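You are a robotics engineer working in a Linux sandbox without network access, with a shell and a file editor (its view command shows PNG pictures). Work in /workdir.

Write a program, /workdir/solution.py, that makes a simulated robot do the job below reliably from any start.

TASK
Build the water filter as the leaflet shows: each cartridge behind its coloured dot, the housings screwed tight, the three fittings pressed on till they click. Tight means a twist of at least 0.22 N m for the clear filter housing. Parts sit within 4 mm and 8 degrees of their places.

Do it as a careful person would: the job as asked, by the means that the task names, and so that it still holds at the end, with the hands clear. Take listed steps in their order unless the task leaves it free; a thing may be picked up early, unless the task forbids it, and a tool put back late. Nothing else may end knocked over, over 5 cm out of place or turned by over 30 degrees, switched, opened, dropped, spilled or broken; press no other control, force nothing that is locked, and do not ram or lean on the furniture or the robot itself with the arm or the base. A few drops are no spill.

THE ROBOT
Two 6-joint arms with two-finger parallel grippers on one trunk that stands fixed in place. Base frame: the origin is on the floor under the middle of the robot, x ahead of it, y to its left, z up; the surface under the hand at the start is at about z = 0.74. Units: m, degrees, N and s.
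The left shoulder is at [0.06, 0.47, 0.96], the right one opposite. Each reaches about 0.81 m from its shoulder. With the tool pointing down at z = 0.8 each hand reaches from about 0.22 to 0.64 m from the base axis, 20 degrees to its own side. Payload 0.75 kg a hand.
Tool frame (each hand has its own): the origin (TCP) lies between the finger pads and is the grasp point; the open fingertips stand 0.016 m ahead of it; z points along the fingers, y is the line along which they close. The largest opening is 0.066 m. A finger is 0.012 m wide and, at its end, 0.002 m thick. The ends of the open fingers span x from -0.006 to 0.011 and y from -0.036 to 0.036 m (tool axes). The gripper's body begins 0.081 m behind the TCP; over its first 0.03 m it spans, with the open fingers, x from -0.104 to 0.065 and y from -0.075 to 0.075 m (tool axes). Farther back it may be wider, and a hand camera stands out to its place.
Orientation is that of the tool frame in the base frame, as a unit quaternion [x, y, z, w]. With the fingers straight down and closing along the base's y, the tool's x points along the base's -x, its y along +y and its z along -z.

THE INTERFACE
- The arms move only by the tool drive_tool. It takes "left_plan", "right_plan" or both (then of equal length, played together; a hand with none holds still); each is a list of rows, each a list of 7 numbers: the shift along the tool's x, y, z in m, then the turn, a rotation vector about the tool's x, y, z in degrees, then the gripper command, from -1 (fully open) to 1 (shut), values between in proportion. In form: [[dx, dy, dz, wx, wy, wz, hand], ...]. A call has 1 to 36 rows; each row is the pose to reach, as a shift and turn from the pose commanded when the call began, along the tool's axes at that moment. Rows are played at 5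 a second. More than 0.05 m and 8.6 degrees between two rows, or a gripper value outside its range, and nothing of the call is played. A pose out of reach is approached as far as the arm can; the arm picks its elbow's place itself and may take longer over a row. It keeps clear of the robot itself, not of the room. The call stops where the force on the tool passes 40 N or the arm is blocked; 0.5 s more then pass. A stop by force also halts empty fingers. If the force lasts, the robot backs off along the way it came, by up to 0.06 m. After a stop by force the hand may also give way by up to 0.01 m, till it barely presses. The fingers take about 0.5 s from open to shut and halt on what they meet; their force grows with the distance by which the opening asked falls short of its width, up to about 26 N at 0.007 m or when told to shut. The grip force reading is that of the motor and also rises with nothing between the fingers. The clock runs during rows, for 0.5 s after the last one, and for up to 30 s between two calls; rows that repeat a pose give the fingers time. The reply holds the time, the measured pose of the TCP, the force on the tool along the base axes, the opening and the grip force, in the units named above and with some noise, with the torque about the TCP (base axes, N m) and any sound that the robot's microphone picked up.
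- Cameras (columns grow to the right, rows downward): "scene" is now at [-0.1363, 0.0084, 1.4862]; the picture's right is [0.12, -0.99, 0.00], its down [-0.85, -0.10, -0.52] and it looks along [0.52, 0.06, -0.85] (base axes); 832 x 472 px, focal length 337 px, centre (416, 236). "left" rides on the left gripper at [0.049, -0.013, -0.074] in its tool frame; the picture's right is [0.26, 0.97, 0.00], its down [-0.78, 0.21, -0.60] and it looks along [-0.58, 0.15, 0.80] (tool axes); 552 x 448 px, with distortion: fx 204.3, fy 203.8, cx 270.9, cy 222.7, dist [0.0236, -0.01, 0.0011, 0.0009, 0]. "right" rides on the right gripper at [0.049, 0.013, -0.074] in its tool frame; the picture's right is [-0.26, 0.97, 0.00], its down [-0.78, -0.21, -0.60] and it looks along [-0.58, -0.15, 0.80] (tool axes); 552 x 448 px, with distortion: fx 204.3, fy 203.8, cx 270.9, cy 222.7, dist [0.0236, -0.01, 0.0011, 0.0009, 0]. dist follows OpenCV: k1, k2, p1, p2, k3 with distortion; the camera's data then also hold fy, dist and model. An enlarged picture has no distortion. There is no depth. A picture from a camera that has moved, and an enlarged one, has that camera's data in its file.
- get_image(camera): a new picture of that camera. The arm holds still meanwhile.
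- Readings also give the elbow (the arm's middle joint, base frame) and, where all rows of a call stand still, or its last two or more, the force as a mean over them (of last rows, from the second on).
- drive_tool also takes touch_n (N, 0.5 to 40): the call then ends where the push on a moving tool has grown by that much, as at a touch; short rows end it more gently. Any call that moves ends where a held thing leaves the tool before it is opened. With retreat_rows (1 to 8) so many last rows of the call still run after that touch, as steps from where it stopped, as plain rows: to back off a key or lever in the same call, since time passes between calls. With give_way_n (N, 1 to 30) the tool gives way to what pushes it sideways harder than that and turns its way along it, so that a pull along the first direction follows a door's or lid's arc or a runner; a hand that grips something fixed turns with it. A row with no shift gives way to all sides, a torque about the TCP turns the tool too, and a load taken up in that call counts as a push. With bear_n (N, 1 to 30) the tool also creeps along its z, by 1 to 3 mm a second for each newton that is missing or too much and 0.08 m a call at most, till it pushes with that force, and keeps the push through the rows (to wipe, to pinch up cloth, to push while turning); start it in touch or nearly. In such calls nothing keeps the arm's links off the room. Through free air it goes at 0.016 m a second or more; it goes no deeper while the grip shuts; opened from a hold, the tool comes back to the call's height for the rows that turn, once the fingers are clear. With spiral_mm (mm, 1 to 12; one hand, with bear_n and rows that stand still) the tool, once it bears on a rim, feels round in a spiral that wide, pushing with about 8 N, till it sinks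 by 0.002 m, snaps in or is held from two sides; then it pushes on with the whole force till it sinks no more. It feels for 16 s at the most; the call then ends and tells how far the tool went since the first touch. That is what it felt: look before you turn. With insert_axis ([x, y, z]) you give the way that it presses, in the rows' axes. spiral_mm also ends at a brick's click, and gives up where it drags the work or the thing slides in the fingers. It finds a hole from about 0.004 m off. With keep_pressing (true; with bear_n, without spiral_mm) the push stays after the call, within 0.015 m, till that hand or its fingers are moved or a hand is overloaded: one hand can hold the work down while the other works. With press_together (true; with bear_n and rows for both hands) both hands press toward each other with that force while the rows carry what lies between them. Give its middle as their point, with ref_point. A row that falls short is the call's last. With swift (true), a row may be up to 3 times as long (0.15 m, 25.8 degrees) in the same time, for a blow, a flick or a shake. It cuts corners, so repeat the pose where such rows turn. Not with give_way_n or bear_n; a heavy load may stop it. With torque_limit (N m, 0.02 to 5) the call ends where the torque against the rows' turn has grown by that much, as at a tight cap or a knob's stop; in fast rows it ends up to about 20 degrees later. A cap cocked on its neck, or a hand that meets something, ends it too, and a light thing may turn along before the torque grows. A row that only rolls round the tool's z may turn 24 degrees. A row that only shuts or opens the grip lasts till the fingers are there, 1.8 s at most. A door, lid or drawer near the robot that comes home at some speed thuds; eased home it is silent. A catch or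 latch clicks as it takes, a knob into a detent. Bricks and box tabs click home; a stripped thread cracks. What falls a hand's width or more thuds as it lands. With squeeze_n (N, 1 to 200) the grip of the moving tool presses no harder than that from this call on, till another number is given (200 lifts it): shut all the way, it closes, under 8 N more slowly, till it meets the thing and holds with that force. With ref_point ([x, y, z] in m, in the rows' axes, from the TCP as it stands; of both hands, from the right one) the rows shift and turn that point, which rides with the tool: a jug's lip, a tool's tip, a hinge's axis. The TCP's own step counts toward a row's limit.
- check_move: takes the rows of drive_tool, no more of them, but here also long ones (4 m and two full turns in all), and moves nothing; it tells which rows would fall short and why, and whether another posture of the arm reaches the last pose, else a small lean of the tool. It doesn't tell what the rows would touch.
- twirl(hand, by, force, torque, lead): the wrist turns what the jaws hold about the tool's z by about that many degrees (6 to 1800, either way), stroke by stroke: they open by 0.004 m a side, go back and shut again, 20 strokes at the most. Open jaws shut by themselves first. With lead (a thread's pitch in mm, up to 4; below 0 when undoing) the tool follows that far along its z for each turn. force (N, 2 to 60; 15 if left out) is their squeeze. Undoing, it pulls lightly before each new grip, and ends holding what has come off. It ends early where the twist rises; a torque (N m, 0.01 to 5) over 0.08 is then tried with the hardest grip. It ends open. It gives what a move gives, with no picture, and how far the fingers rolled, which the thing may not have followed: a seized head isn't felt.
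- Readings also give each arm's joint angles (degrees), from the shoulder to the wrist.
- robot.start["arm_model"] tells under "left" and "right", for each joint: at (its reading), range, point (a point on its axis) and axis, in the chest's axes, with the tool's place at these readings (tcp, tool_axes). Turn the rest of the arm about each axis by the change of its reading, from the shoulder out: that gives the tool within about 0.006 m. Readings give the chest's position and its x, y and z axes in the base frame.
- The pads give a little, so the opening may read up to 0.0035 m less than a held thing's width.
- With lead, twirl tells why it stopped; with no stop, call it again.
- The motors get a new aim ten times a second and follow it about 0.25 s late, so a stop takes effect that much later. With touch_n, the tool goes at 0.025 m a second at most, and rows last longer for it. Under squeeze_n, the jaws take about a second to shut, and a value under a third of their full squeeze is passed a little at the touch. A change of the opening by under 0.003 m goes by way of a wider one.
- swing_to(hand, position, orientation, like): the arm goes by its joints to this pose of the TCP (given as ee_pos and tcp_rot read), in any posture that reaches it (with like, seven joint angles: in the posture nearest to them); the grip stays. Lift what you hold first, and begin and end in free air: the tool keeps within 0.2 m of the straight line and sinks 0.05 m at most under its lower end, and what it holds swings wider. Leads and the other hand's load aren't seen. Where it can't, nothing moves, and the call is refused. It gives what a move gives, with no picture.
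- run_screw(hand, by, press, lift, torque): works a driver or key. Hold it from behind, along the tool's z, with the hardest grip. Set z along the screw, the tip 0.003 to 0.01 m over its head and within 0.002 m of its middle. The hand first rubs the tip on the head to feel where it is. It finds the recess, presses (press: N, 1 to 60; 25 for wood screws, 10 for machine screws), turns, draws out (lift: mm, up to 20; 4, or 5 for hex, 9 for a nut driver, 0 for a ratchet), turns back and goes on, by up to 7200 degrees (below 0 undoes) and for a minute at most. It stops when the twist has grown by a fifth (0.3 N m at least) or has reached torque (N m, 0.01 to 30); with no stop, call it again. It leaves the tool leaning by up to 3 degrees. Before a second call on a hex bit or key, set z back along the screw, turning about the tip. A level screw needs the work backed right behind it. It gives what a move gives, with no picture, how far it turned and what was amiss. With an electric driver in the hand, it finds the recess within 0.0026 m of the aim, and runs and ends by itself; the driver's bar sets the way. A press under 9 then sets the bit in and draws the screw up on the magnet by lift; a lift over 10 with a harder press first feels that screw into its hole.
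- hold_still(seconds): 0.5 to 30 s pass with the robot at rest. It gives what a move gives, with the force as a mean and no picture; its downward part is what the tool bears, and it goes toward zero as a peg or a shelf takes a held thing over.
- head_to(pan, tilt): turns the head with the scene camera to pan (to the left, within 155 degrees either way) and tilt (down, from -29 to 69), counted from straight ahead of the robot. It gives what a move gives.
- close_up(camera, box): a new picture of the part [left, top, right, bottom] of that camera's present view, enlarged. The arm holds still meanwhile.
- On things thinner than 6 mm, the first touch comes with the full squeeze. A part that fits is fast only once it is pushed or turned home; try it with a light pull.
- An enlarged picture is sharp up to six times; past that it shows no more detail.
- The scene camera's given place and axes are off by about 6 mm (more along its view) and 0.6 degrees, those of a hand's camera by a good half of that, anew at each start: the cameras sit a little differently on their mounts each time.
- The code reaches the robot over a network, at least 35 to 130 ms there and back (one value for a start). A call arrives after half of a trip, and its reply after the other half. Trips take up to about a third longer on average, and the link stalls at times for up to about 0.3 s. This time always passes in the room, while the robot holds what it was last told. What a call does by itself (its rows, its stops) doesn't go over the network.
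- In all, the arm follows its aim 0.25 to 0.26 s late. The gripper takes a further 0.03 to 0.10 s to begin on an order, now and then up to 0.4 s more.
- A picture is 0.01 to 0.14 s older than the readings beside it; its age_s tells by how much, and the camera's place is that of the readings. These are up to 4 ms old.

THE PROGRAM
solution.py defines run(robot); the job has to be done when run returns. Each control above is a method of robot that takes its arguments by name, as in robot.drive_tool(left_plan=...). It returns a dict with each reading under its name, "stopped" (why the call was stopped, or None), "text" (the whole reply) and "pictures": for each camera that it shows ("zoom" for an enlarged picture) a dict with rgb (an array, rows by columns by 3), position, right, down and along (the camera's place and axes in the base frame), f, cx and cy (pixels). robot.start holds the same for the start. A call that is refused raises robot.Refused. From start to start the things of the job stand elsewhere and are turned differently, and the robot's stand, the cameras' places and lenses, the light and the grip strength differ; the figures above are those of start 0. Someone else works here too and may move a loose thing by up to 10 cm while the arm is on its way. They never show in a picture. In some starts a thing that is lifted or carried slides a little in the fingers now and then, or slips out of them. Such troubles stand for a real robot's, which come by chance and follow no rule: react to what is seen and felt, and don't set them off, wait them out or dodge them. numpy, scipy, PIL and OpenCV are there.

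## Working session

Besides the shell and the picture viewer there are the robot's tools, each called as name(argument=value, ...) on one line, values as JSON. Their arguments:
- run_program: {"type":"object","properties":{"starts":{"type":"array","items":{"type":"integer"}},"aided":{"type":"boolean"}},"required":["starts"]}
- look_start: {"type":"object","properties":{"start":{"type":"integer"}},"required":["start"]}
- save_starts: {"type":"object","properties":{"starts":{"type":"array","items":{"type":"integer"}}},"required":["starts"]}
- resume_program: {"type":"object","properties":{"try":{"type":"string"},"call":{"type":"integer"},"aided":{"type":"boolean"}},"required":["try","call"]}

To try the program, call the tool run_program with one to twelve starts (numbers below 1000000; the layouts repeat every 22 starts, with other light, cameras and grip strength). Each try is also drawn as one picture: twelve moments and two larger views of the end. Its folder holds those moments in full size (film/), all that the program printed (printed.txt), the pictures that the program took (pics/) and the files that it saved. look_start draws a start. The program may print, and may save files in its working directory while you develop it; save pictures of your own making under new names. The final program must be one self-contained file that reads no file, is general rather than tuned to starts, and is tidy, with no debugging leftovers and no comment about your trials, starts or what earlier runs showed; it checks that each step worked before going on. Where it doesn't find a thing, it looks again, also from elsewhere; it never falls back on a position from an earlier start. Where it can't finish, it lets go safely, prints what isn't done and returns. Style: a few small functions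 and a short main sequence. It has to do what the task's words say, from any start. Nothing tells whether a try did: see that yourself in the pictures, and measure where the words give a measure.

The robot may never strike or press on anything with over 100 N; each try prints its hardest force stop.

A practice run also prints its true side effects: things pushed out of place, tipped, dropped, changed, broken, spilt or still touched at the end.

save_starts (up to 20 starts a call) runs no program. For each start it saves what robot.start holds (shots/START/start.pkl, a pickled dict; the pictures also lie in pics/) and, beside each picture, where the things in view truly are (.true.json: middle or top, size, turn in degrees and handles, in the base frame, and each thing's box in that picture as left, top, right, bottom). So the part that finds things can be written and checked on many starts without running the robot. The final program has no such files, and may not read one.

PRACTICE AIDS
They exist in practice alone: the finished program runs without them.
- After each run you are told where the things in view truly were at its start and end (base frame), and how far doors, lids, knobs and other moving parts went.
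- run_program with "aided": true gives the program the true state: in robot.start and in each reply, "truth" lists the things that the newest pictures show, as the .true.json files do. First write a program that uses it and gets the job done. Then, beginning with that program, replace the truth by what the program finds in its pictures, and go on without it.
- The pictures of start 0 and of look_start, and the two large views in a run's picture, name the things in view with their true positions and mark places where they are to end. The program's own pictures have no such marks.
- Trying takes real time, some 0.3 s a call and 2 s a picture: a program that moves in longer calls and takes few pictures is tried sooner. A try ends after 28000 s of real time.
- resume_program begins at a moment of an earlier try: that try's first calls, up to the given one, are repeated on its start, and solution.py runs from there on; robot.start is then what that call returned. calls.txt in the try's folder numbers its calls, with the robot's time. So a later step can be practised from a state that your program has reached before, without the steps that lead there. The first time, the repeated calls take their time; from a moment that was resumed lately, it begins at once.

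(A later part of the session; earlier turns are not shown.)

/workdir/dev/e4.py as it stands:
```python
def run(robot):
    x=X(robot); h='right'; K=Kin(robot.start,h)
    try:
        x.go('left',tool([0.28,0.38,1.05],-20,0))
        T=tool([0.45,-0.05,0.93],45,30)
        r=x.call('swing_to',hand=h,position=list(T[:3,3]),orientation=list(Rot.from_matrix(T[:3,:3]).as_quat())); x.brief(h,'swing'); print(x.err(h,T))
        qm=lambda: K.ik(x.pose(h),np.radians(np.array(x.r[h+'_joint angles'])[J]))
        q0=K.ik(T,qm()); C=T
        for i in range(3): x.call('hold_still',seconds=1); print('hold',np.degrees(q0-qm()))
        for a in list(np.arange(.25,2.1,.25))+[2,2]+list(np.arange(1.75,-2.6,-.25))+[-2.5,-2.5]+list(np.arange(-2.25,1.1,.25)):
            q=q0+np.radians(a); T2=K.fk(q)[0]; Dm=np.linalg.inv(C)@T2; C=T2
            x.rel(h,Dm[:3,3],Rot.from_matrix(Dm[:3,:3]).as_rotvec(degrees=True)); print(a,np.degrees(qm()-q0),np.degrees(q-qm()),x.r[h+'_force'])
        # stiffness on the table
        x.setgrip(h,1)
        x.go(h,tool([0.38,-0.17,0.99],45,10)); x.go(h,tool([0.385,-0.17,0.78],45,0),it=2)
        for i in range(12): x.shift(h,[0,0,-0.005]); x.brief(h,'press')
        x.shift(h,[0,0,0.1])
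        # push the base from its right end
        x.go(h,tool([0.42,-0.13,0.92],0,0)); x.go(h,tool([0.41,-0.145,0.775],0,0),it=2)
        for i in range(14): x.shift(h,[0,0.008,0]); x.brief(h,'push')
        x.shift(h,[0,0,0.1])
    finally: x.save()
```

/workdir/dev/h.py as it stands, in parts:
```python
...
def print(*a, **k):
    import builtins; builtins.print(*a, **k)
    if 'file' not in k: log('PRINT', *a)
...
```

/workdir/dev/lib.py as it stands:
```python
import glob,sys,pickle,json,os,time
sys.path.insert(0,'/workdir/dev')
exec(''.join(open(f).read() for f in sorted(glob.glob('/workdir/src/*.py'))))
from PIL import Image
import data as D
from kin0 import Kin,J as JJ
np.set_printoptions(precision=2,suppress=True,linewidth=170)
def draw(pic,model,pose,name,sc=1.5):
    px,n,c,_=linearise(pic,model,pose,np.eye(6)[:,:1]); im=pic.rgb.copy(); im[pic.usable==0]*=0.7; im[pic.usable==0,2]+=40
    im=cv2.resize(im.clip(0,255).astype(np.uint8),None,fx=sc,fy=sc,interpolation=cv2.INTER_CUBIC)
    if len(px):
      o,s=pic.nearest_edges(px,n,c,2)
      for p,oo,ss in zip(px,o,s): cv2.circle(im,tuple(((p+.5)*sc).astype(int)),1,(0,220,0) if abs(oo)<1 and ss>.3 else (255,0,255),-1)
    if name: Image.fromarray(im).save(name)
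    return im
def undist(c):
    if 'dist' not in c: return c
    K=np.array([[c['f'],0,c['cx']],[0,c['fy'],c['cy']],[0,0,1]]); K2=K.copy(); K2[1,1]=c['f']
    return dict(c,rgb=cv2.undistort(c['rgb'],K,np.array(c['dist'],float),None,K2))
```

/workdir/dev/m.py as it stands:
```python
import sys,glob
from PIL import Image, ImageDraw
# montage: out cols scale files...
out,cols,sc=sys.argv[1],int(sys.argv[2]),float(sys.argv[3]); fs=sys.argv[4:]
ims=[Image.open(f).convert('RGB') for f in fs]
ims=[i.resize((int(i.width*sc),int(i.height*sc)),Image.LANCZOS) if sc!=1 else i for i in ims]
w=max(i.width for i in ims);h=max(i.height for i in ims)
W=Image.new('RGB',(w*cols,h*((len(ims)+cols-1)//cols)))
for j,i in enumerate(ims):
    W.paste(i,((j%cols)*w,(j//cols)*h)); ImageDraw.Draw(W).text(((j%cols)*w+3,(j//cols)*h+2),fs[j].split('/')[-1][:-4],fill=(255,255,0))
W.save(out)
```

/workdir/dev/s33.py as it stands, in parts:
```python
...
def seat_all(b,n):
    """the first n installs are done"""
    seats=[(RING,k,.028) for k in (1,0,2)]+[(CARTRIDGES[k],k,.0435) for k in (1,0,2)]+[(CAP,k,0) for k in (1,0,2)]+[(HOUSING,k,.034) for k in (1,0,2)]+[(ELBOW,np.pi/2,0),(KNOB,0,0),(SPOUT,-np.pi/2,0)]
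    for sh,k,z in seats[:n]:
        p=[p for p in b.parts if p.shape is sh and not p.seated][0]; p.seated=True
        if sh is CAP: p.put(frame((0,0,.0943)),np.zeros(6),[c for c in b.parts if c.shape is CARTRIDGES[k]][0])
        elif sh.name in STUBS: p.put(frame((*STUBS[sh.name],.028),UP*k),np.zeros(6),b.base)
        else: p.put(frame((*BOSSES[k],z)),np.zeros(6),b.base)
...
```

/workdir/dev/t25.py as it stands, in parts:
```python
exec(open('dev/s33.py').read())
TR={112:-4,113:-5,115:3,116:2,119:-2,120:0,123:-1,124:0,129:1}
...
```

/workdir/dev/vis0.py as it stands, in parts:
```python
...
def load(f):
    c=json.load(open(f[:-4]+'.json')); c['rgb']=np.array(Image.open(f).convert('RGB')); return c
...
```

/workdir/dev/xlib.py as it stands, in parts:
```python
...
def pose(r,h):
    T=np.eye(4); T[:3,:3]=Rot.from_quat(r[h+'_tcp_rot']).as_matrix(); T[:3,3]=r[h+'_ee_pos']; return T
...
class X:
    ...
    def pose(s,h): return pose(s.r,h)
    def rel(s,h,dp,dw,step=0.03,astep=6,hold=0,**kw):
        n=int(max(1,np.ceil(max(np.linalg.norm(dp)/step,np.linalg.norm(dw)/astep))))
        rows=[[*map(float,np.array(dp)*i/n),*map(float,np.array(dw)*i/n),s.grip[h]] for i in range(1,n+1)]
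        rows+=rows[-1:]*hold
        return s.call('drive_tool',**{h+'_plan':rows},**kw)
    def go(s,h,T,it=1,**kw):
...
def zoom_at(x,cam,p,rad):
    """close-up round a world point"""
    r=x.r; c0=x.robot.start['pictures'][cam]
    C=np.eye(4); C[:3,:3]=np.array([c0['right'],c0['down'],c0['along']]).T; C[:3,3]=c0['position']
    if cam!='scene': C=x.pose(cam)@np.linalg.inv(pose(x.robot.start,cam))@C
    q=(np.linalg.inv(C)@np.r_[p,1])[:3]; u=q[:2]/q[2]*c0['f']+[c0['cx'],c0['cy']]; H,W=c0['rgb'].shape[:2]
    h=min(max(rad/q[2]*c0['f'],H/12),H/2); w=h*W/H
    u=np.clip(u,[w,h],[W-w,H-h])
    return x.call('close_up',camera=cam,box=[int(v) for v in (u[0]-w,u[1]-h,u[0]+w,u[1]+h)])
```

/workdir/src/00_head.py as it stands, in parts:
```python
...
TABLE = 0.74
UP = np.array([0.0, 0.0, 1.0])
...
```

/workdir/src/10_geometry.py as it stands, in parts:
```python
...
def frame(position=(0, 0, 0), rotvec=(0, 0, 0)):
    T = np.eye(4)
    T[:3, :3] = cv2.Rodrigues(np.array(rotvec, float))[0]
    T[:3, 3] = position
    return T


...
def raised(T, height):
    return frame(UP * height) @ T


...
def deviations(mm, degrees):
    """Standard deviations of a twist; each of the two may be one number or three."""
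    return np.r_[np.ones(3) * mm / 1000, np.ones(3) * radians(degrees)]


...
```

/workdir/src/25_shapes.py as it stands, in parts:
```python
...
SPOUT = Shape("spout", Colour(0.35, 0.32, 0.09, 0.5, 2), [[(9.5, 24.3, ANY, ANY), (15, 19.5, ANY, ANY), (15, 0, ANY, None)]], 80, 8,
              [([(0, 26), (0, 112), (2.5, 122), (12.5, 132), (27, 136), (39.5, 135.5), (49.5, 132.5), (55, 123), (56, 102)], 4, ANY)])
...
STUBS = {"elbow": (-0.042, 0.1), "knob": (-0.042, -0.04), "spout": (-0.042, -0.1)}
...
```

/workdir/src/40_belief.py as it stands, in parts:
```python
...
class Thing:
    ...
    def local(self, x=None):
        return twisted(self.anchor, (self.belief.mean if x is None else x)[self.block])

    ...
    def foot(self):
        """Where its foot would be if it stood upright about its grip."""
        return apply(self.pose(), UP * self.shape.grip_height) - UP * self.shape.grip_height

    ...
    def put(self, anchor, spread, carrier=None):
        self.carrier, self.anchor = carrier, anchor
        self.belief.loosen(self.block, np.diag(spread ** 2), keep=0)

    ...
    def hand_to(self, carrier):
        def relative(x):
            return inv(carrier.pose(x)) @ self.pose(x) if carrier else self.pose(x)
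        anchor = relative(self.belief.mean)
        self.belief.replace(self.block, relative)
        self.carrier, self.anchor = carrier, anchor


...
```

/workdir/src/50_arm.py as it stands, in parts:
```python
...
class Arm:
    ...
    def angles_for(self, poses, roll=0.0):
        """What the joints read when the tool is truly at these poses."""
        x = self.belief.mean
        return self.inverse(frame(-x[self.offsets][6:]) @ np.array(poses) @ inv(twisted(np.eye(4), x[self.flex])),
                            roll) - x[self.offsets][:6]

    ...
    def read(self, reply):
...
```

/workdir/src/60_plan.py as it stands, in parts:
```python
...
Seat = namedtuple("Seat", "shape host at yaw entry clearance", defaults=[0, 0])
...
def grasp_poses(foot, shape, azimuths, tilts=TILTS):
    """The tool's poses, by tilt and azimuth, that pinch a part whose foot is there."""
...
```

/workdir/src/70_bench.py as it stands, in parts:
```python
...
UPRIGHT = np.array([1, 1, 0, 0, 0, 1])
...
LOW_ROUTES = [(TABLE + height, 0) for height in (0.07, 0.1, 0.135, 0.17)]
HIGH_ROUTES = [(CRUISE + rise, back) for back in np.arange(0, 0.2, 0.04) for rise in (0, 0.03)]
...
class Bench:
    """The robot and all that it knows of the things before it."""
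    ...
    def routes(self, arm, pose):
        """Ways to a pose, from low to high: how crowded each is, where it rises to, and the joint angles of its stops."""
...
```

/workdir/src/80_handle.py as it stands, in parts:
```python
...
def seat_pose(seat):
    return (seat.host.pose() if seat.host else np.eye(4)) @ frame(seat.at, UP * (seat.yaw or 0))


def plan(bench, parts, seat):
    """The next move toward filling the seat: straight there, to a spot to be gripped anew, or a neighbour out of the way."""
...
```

View /tmp/b.png

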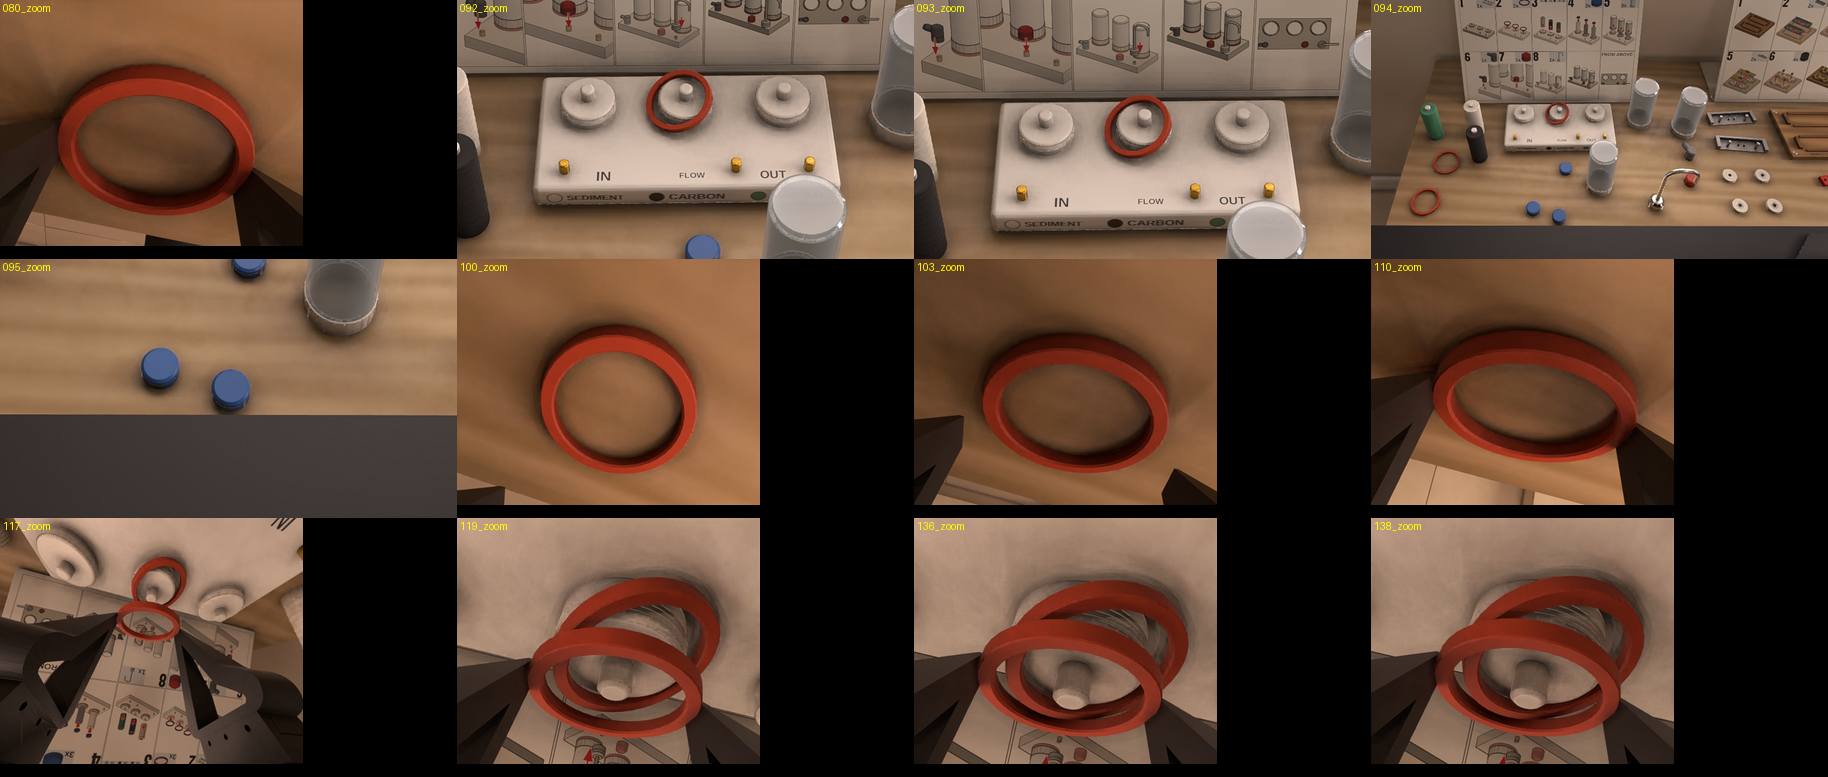

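```bash
cd /workdir; python3 - <<'E'
import json,glob,numpy as np
fs=sorted(glob.glob('/workdir/runs/036_start147/pics/*.json'),key=lambda f:int(f.split('/')[-1].split('_')[0]))
for f in fs:
    n=int(f.split('/')[-1].split('_')[0])
    if 500<n<860:
        d=json.load(open(f)); print(n,np.round(d['position'],3),round(d['f']),end=' | ')
E
echo; awk '$1>440 && $1<530' runs/036_start147/calls.txt | tr '\n' ';' | sed 's/ s / /g; s/drive_tool/d/g; s/close_up/C/g; s/swing_to/SW/g'
```

```text
503 [ 0.299 -0.185  0.998] 619 | 505 [ 0.299 -0.184  0.95 ] 466 | 508 [ 0.297 -0.184  0.918] 366 | 513 [ 0.478 -0.378  0.953] 300 | 522 [-0.122  0.     1.505] 751 | 526 [ 0.321 -0.141  0.871] 802 | 528 [ 0.321 -0.141  0.836] 698 | 532 [ 0.32  -0.141  0.821] 716 | 537 [ 0.456 -0.154  0.989] 329 | 539 [ 0.455 -0.156  0.973] 699 | 545 [ 0.458 -0.158  0.985] 317 | 546 [ 0.458 -0.158  0.986] 838 | 550 [-0.122  0.     1.505] 751 | 554 [ 0.501 -0.427  0.972] 528 | 556 [ 0.498 -0.429  0.922] 370 | 559 [ 0.496 -0.429  0.893] 297 | 567 [-0.122  0.     1.505] 2162 | 568 [-0.122  0.     1.505] 2151 | 569 [-0.122  0.     1.505] 751 | 570 [-0.122  0.     1.505] 2178 | 575 [ 0.46  -0.262  0.972] 525 | 577 [ 0.46  -0.26   0.922] 372 | 583 [ 0.459 -0.26   0.892] 292 | 588 [ 0.428 -0.132  1.052] 295 | 593 [ 0.453 -0.094  0.953] 295 | 602 [ 0.458 -0.09   0.98 ] 242 | 603 [ 0.458 -0.09   0.98 ] 411 | 610 [ 0.504 -0.12   0.98 ] 451 | 616 [ 0.503 -0.12   0.956] 382 | 622 [ 0.502 -0.121  0.957] 384 | 629 [ 0.502 -0.121  0.955] 377 | 635 [ 0.501 -0.121  0.954] 380 | 641 [ 0.5   -0.122  0.954] 377 | 648 [ 0.501 -0.123  0.956] 384 | 654 [ 0.5   -0.122  0.953] 377 | 660 [ 0.5   -0.12   0.952] 378 | 667 [ 0.501 -0.122  0.952] 379 | 673 [ 0.502 -0.122  0.95 ] 374 | 679 [ 0.504 -0.123  0.964] 424 | 686 [ 0.503 -0.12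   0.953] 387 | 694 [ 0.5   -0.12   0.953] 381 | 699 [-0.122  0.     1.505] 751 | 700 [-0.122  0.     1.505] 2151 | 701 [-0.122  0.     1.505] 2162 | 705 [ 0.337 -0.304  0.997] 587 | 707 [ 0.336 -0.304  0.949] 452 | 710 [ 0.336 -0.302  0.918] 360 | 719 [-0.122  0.     1.505] 2178 | 720 [-0.122  0.     1.505] 2162 | 721 [-0.122  0.     1.505] 751 | 722 [-0.122  0.     1.505] 2178 | 726 [0.362 0.015 1.069] 435 | 727 [0.362 0.015 1.068] 261 | 732 [0.479 0.333 1.075] 832 | 733 [0.479 0.333 1.075] 228 | 737 [0.241 0.19  1.076] 600 | 738 [0.241 0.19  1.075] 261 | 742 [0.291 0.036 1.071] 616 | 743 [0.291 0.036 1.071] 198 | 751 [ 0.37  -0.099  1.076] 404 | 752 [ 0.37  -0.099  1.076] 231 | 753 [ 0.37  -0.099  1.075] 752 | 754 [ 0.37  -0.099  1.075] 670 | 758 [ 0.48  -0.426  1.076] 846 | 759 [ 0.479 -0.426  1.076] 214 | 763 [ 0.242 -0.285  1.074] 585 | 764 [ 0.242 -0.285  1.074] 229 | 768 [ 0.292 -0.13   1.077] 633 | 769 [ 0.292 -0.13   1.076] 198 | 770 [ 0.292 -0.131  1.075] 971 | 772 [ 0.292 -0.131  1.075] 971 | 773 [ 0.292 -0.131  1.074] 971 | 777 [-0.122  0.     1.505] 751 | 778 [-0.122  0.     1.505] 2162 | 779 [-0.122  0.     1.505] 2178 | 783 [ 0.418 -0.201  0.875] 321 | 785 [ 0.417 -0.201  0.827] 198 | 789 [ 0.419 -0.198  0.795] 198 | 794 [ 0.468 -0.298  0.929] 198 | 799 [-0.122  0.     1.505] 2162 | 804 [-0.122  0.     1.505] 751 | 808 [0.36  0.014 1.069] 437 | 809 [0.36  0.014 1.069] 261 | 813 [0.48  0.33  1.074] 826 | 814 [0.48  0.331 1.074] 227 | 818 [0.241 0.19  1.077] 599 | 819 [0.241 0.19  1.077] 261 | 823 [0.29  0.036 1.067] 609 | 824 [0.29  0.036 1.066] 198 | 832 [ 0.37  -0.1    1.076] 405 | 833 [ 0.37  -0.1    1.075] 238 | 834 [ 0.37  -0.1    1.074] 760 | 835 [ 0.37  -0.1    1.074] 678 | 836 [ 0.37  -0.1    1.074] 789 | 837 [ 0.37  -0.1    1.074] 653 | 841 [ 0.479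 -0.424  1.076] 845 | 842 [ 0.479 -0.424  1.076] 213 | 846 [ 0.241 -0.285  1.074] 585 | 847 [ 0.241 -0.285  1.074] 228 | 851 [ 0.292 -0.13   1.077] 629 | 852 [ 0.292 -0.13   1.077] 198 | 854 [ 0.292 -0.131  1.076] 946 | 855 [ 0.292 -0.131  1.076] 946 | 856 [ 0.292 -0.131  1.076] 980 | 
441 606.6 d;442 608.4 d;443 610.4 d;444 610.5 C;445 611.5 C;446 612.8 d;447 614.9 SW;448 615.8 d;449 615.9 C;450 621.6 d;451 623.3 SW;452 624.5 d;453 624.5 C;454 626.6 d;455 626.6 C;456 628.3 d;457 629.8 d;458 629.8 C;459 631.6 d;460 633.6 d;461 635.1 SW;462 637.9 d;463 638.0 C;464 639.4 d;465 641.2 d;466 643.0 d;467 645.4 d;468 646.6 d;469 648.4 SW;470 649.4 d;471 649.4 C;472 651.1 d;473 653.9 SW;474 656.8 d;475 656.9 C;476 658.2 d;477 658.3 C;478 659.5 d;479 661.3 d;480 662.8 d;481 662.8 C;482 664.5 d;483 666.3 d;484 668.9 SW;485 669.7 d;486 669.7 C;487 672.0 d;488 672.0 C;489 674.6 d;490 678.4 d;491 679.4 d;492 681.2 d;493 681.2 C;494 682.2 C;495 683.6 d;496 685.6 SW;497 686.6 d;498 686.6 C;499 688.5 d;500 690.4 SW;501 691.5 d;502 691.6 C;503 693.5 d;504 693.6 C;505 695.1 d;506 696.6 d;507 696.7 C;508 698.4 d;509 701.4 d;510 702.4 d;511 703.5 d;512 704.3 d;513 706.0 SW;514 707.0 d;515 707.0 C;516 708.1 C;517 708.7 C;518 713.7 C;519 715.0 d;520 716.8 SW;521 717.9 d;522 718.0 C;523 720.0 d;524 720.1 C;525 721.5 d;526 722.9 d;527 724.6 d;528 726.0 d;529 727.5 d;
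```

```bash
cd /workdir; P=runs/036_start147/pics; python3 dev/m.py /tmp/b.png 3 0.75 $P/550_zoom.png $P/569_zoom.png $P/699_zoom.png $P/721_zoom.png $P/559_zoom.png $P/710_zoom.png;  awk '$1>636 && $1<662' runs/036_start147/calls.txt | tr '\n' ';' | sed 's/ s / /g; s/drive_tool/d/g; s/close_up/C/g; s/swing_to/SW/g'; cat dev/slips.py
```

```text
637 935.7 C;638 937.3 d;639 939.5 SW;640 940.5 d;641 940.6 C;642 940.7 C;643 946.5 C;644 951.5 d;645 952.9 SW;646 954.1 d;647 954.1 C;648 956.5 d;649 956.6 C;650 958.4 d;651 959.8 d;652 959.9 C;653 961.8 d;654 963.2 d;655 964.5 SW;656 965.7 d;657 966.8 d;658 968.0 d;659 969.8 SW;660 970.8 d;661 970.9 C;import sys,re
for d in sys.argv[1:]:
    ev=[]; n=0; first=False; name=''
    for l in open(d+'/log.txt'):
        if ' PLAN ' in l: name=l.split()[2][:4]
        if 'in hand' in l: n+=1; first=True
        elif first and re.search(r'fit\d+ (left|right) (?!base)',l):
            x=[float(v) for v in re.findall(r'-?\d+\.?\d*',l.split('[')[-1])]; first=False
            if abs(x[2])>2 or max(map(abs,x[:2]))>3 or max(map(abs,x[3:]))>3 or 'BAD' in l: ev.append('L%d%s:%s'%(n,name,x if 'BAD' not in l else 'BAD'))
        if 'thud' in l: ev.append('L%d%s:THUD%s'%(n,name,l.split()[0]))
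        elif 'left the tool' in l: ev.append('L%d%s:left%s'%(n,name,l.split()[0]))
    print(d[5:],n,'lifts',*ev)
```

View /tmp/b.png

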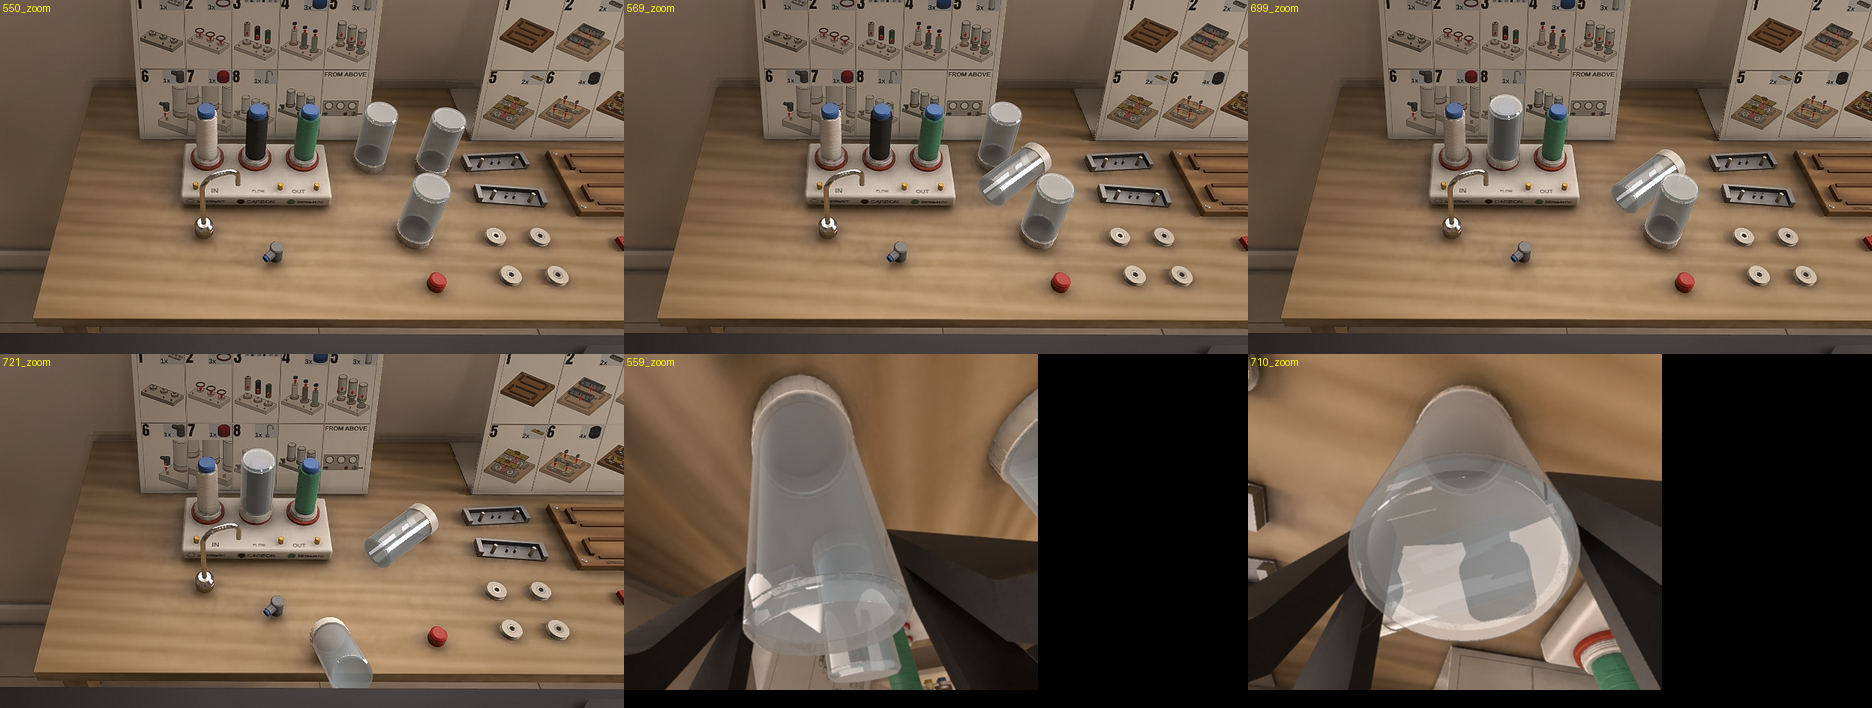

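```bash
cd /workdir; python3 - <<'E'
import json,glob,numpy as np
fs=sorted(glob.glob('/workdir/runs/036_start147/pics/*.json'),key=lambda f:int(f.split('/')[-1].split('_')[0]))
print([int(f.split('/')[-1].split('_')[0]) for f in fs if (d:=json.load(open(f)))['position'][2]>1.3 and 700<d['f']<800][12:24])
E
P=runs/036_start147/pics; python3 dev/m.py /tmp/b.png 3 0.75 $P/743_zoom.png $P/752_zoom.png $P/764_zoom.png $P/769_zoom.png $P/777_zoom.png $P/804_zoom.png
```

```text
[550, 569, 699, 721, 777, 804, 860, 885, 941, 1070, 1118, 1122]
```

View /tmp/b.png

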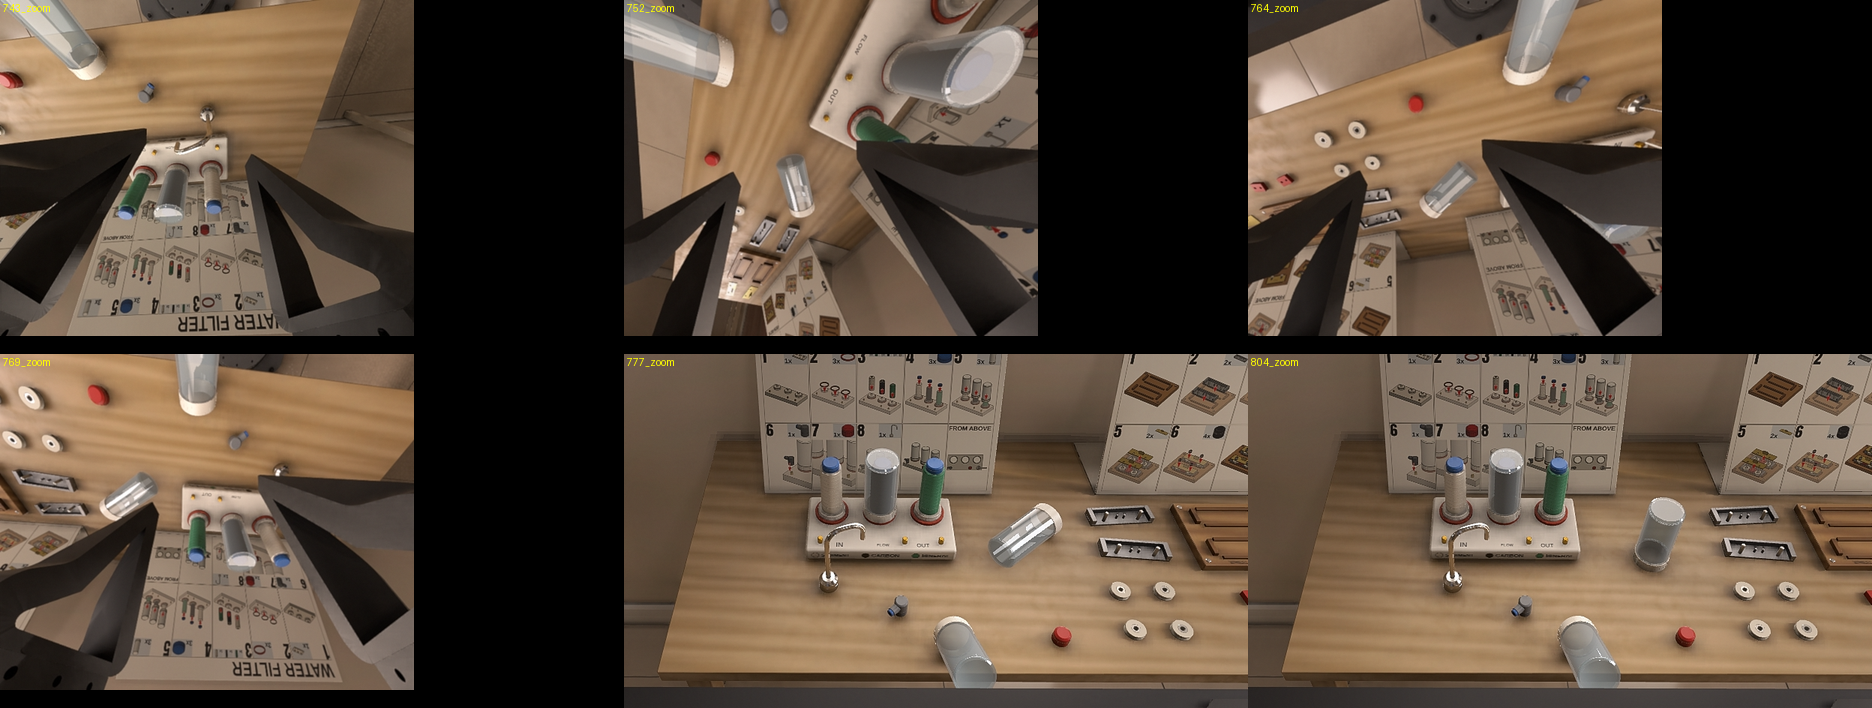

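```bash
cd /workdir; cat dev/sv.py | head -20; tail -12 dev/truth33.py; cat > dev/t30.py <<'E'
exec(open('dev/s33.py').read())
class R: start=pickle.load(open('shots/1/start.pkl','rb'))
b=Bench(R); b.base.put(frame((.495,-.04,TABLE)),deviations(1,1)*UPRIGHT); b.origin=b.base.pose(); seat_all(b,14)
arm=b.arms[1]; sp=b.parts[-1]
def tool(n):
    d=json.load(open(f'runs/036_start133/pics/{n}_zoom.json')); return np.array(d['position'])
yaw=radians(129); sp.put(frame((.648-.0225*np.cos(yaw),-.321-.0225*np.sin(yaw),TABLE),UP*yaw),np.zeros(6))
seat=Seat(SPOUT,b.base,(*STUBS['spout'],.028),-np.pi/2,.012,.012)
cost,g,part,to=plan(b,[sp],seat); print(cost,g.arm.side,np.degrees(g[1:]),to.at,np.degrees(to.yaw))
T=grasp_poses(sp.foot(),SPOUT,[yaw+g.azimuth],[g.tilt])[0,0]; print('cam',(T@arm.camera.given)[:3,3].round(3),tool(960))
arm.angles=arm.angles_for([T])[0]; arm.width=.007; sp.hand_to(arm); arm.angles=arm.angles_for([raised(T,.025)])[0]
goal=raised(seat_pose(to),.03)@inv(sp.local()); print('cam',(goal@arm.camera.given)[:3,3].round(3),tool(967))
print(np.degrees(arm.angles).round(),np.degrees(arm.angles_for([goal])[0]).round())
for (h,back),(c,top,stops) in zip(LOW_ROUTES+HIGH_ROUTES,b.routes(arm,goal)): print(round(h,3),back,'%.5f'%c,top[:3,3].round(3),np.degrees(stops[0]).round(),np.degrees(stops[-1]).round())
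E
timeout 200 python3 dev/t30.py
```

```text
exec(open('dev/lib.py').read())
def loadpic(f):
    d=json.load(open(f[:-4]+'.json')); d['rgb']=np.array(Image.open(f).convert('RGB')); return d
def truth_parts(T):
    out=[]
    for t in T:
        for sh in [RING,CAP,HOUSING,*CARTRIDGES,ELBOW,KNOB,SPOUT,BASE]:
            if sh.name in t['name'] and t['centre'][0]>0:
                yaw=radians(t['yaw']+{ELBOW:180,BASE:90}.get(sh,0)); off={'elbow':.0077,'spout':.0225}.get(sh.name,0)
                out.append((sh,frame((t['centre'][0]-off*np.cos(yaw),t['centre'][1]-off*np.sin(yaw),TABLE),UP*yaw)))
    return out
def scene(run):
    """pictures of an 018 run with the camera calibrated on the true poses"""
    P=[loadpic(f) for f in sorted(glob.glob(run+'/pics/01*_zoom.png'))]; parts=truth_parts(pickle.load(open(run+'/truth.pkl','rb')))
    cache=run+'/cam.npy'
    if not os.path.exists(cache):
        class R: start={'pictures':{'scene':P[0]}}
        B=Belief(); cam=Camera(R,B,'scene',deviations(np.array([5,5,9]),0.6))
        for k,shapes in ((0,[BASE]),(1,[RING,CAP,KNOB,CARTRIDGES[2]])):
            for sh,T in parts:
def parts33(text):
    K=dict(B=BASE,r=RING,w=CARTRIDGES[0],b=CARTRIDGES[1],g=CARTRIDGES[2],c=CAP,h=HOUSING,e=ELBOW,k=KNOB,s=SPOUT); out=[]
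    for t in text.split(';'):
        k,*v=t.split(); sh=K[k]; x,y,yaw=(list(map(float,v))+[0])[:3]
        yaw=radians(yaw+{ELBOW:180,BASE:90}.get(sh,0)); off={'elbow':.0077,'spout':.0225}.get(sh.name,0)
        out.append((sh,frame((x-off*np.cos(yaw),y-off*np.sin(yaw),TABLE),UP*yaw)))
    return out
def bench33(st,text=None):
    class R: start=pickle.load(open(f'/workdir/shots/{st}/start.pkl','rb'))
    b=Bench(R)
    for sh,T in parts33(text or T33[st]): (b.base if sh is BASE else b.missing(sh)[0]).put(T,deviations(1,1)*UPRIGHT)
    b.origin=b.base.pose(); return b
120.50544048482224 right [ 60. 250.  60.] [ 0.41 -0.26  0.74] 59.99999999999999
cam [ 0.57 -0.36  0.82] [ 0.56 -0.35  0.83]
cam [ 0.35 -0.18  0.85] [ 0.47 -0.41  0.85]
[ 10.  47.  88. -29. -17.  23.] [ 57.  44.  93. -58.  79. 138.]
0.81 0 0.00127 [ 0.65 -0.34  0.9 ] [ 57.  39.  93. -57.  82. 134.] [ 57.  39.  93. -57.  82. 134.]
0.84 0 0.00003 [ 0.65 -0.34  0.93] [ 57.  35.  92. -56.  84. 130.] [ 57.  35.  92. -56.  84. 130.]
0.875 0 0.00004 [ 0.65 -0.34  0.96] [ 57.  32.  90. -56.  87. 125.] [ 57.  32.  90. -56.  87. 125.]
0.91 0 0.00006 [ 0.65 -0.34  1.  ] [ 57.  29.  87. -56.  91. 120.] [ 57.  29.  87. -56.  91. 120.]
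0.94 0.0 0.00000 [ 0.65 -0.34  1.03] [ 57.  26.  84. -56.  93. 116.] [ 57.  26.  84. -56.  93. 116.]
0.97 0.0 0.00000 [ 0.65 -0.34  1.06] [ 57.  25.  81. -57.  96. 112.] [ 57.  25.  81. -57.  96. 112.]
0.94 0.04 0.00000 [ 0.65 -0.34  1.03] [ 11.  21.  86.  30.  15. -33.] [ 57.  26.  84. -56.  93. 116.]
0.97 0.04 0.00000 [ 0.65 -0.34  1.06] [ 11.  20.  82.  22.  20. -25.] [ 57.  25.  81. -57.  96. 112.]
0.94 0.08 0.00000 [ 0.65 -0.34  1.03] [ 12.  13.  92.  22.  17. -25.] [ 57.  26.  84. -56.  93. 116.]
0.97 0.08 0.00000 [ 0.65 -0.34  1.06] [ 12.  12.  87.  17.  22. -19.] [ 57.  25.  81. -57.  96. 112.]
0.94 0.12 0.00000 [ 0.65 -0.34  1.03] [ 13.   4.  96.  14.  21. -17.] [ 57.  26.  84. -56.  93. 116.]
0.97 0.12 0.00000 [ 0.65 -0.34  1.06] [ 13.   4.  91.  12.  26. -13.] [ 57.  25.  81. -57.  96. 112.]
0.94 0.16 0.00000 [ 0.65 -0.34  1.03] [15. -4. 98.  8. 26. -9.] [ 57.  26.  84. -56.  93. 116.]
0.97 0.16 0.00000 [ 0.65 -0.34  1.06] [15. -4. 93.  7. 31. -8.] [ 57.  25.  81. -57.  96. 112.]
```

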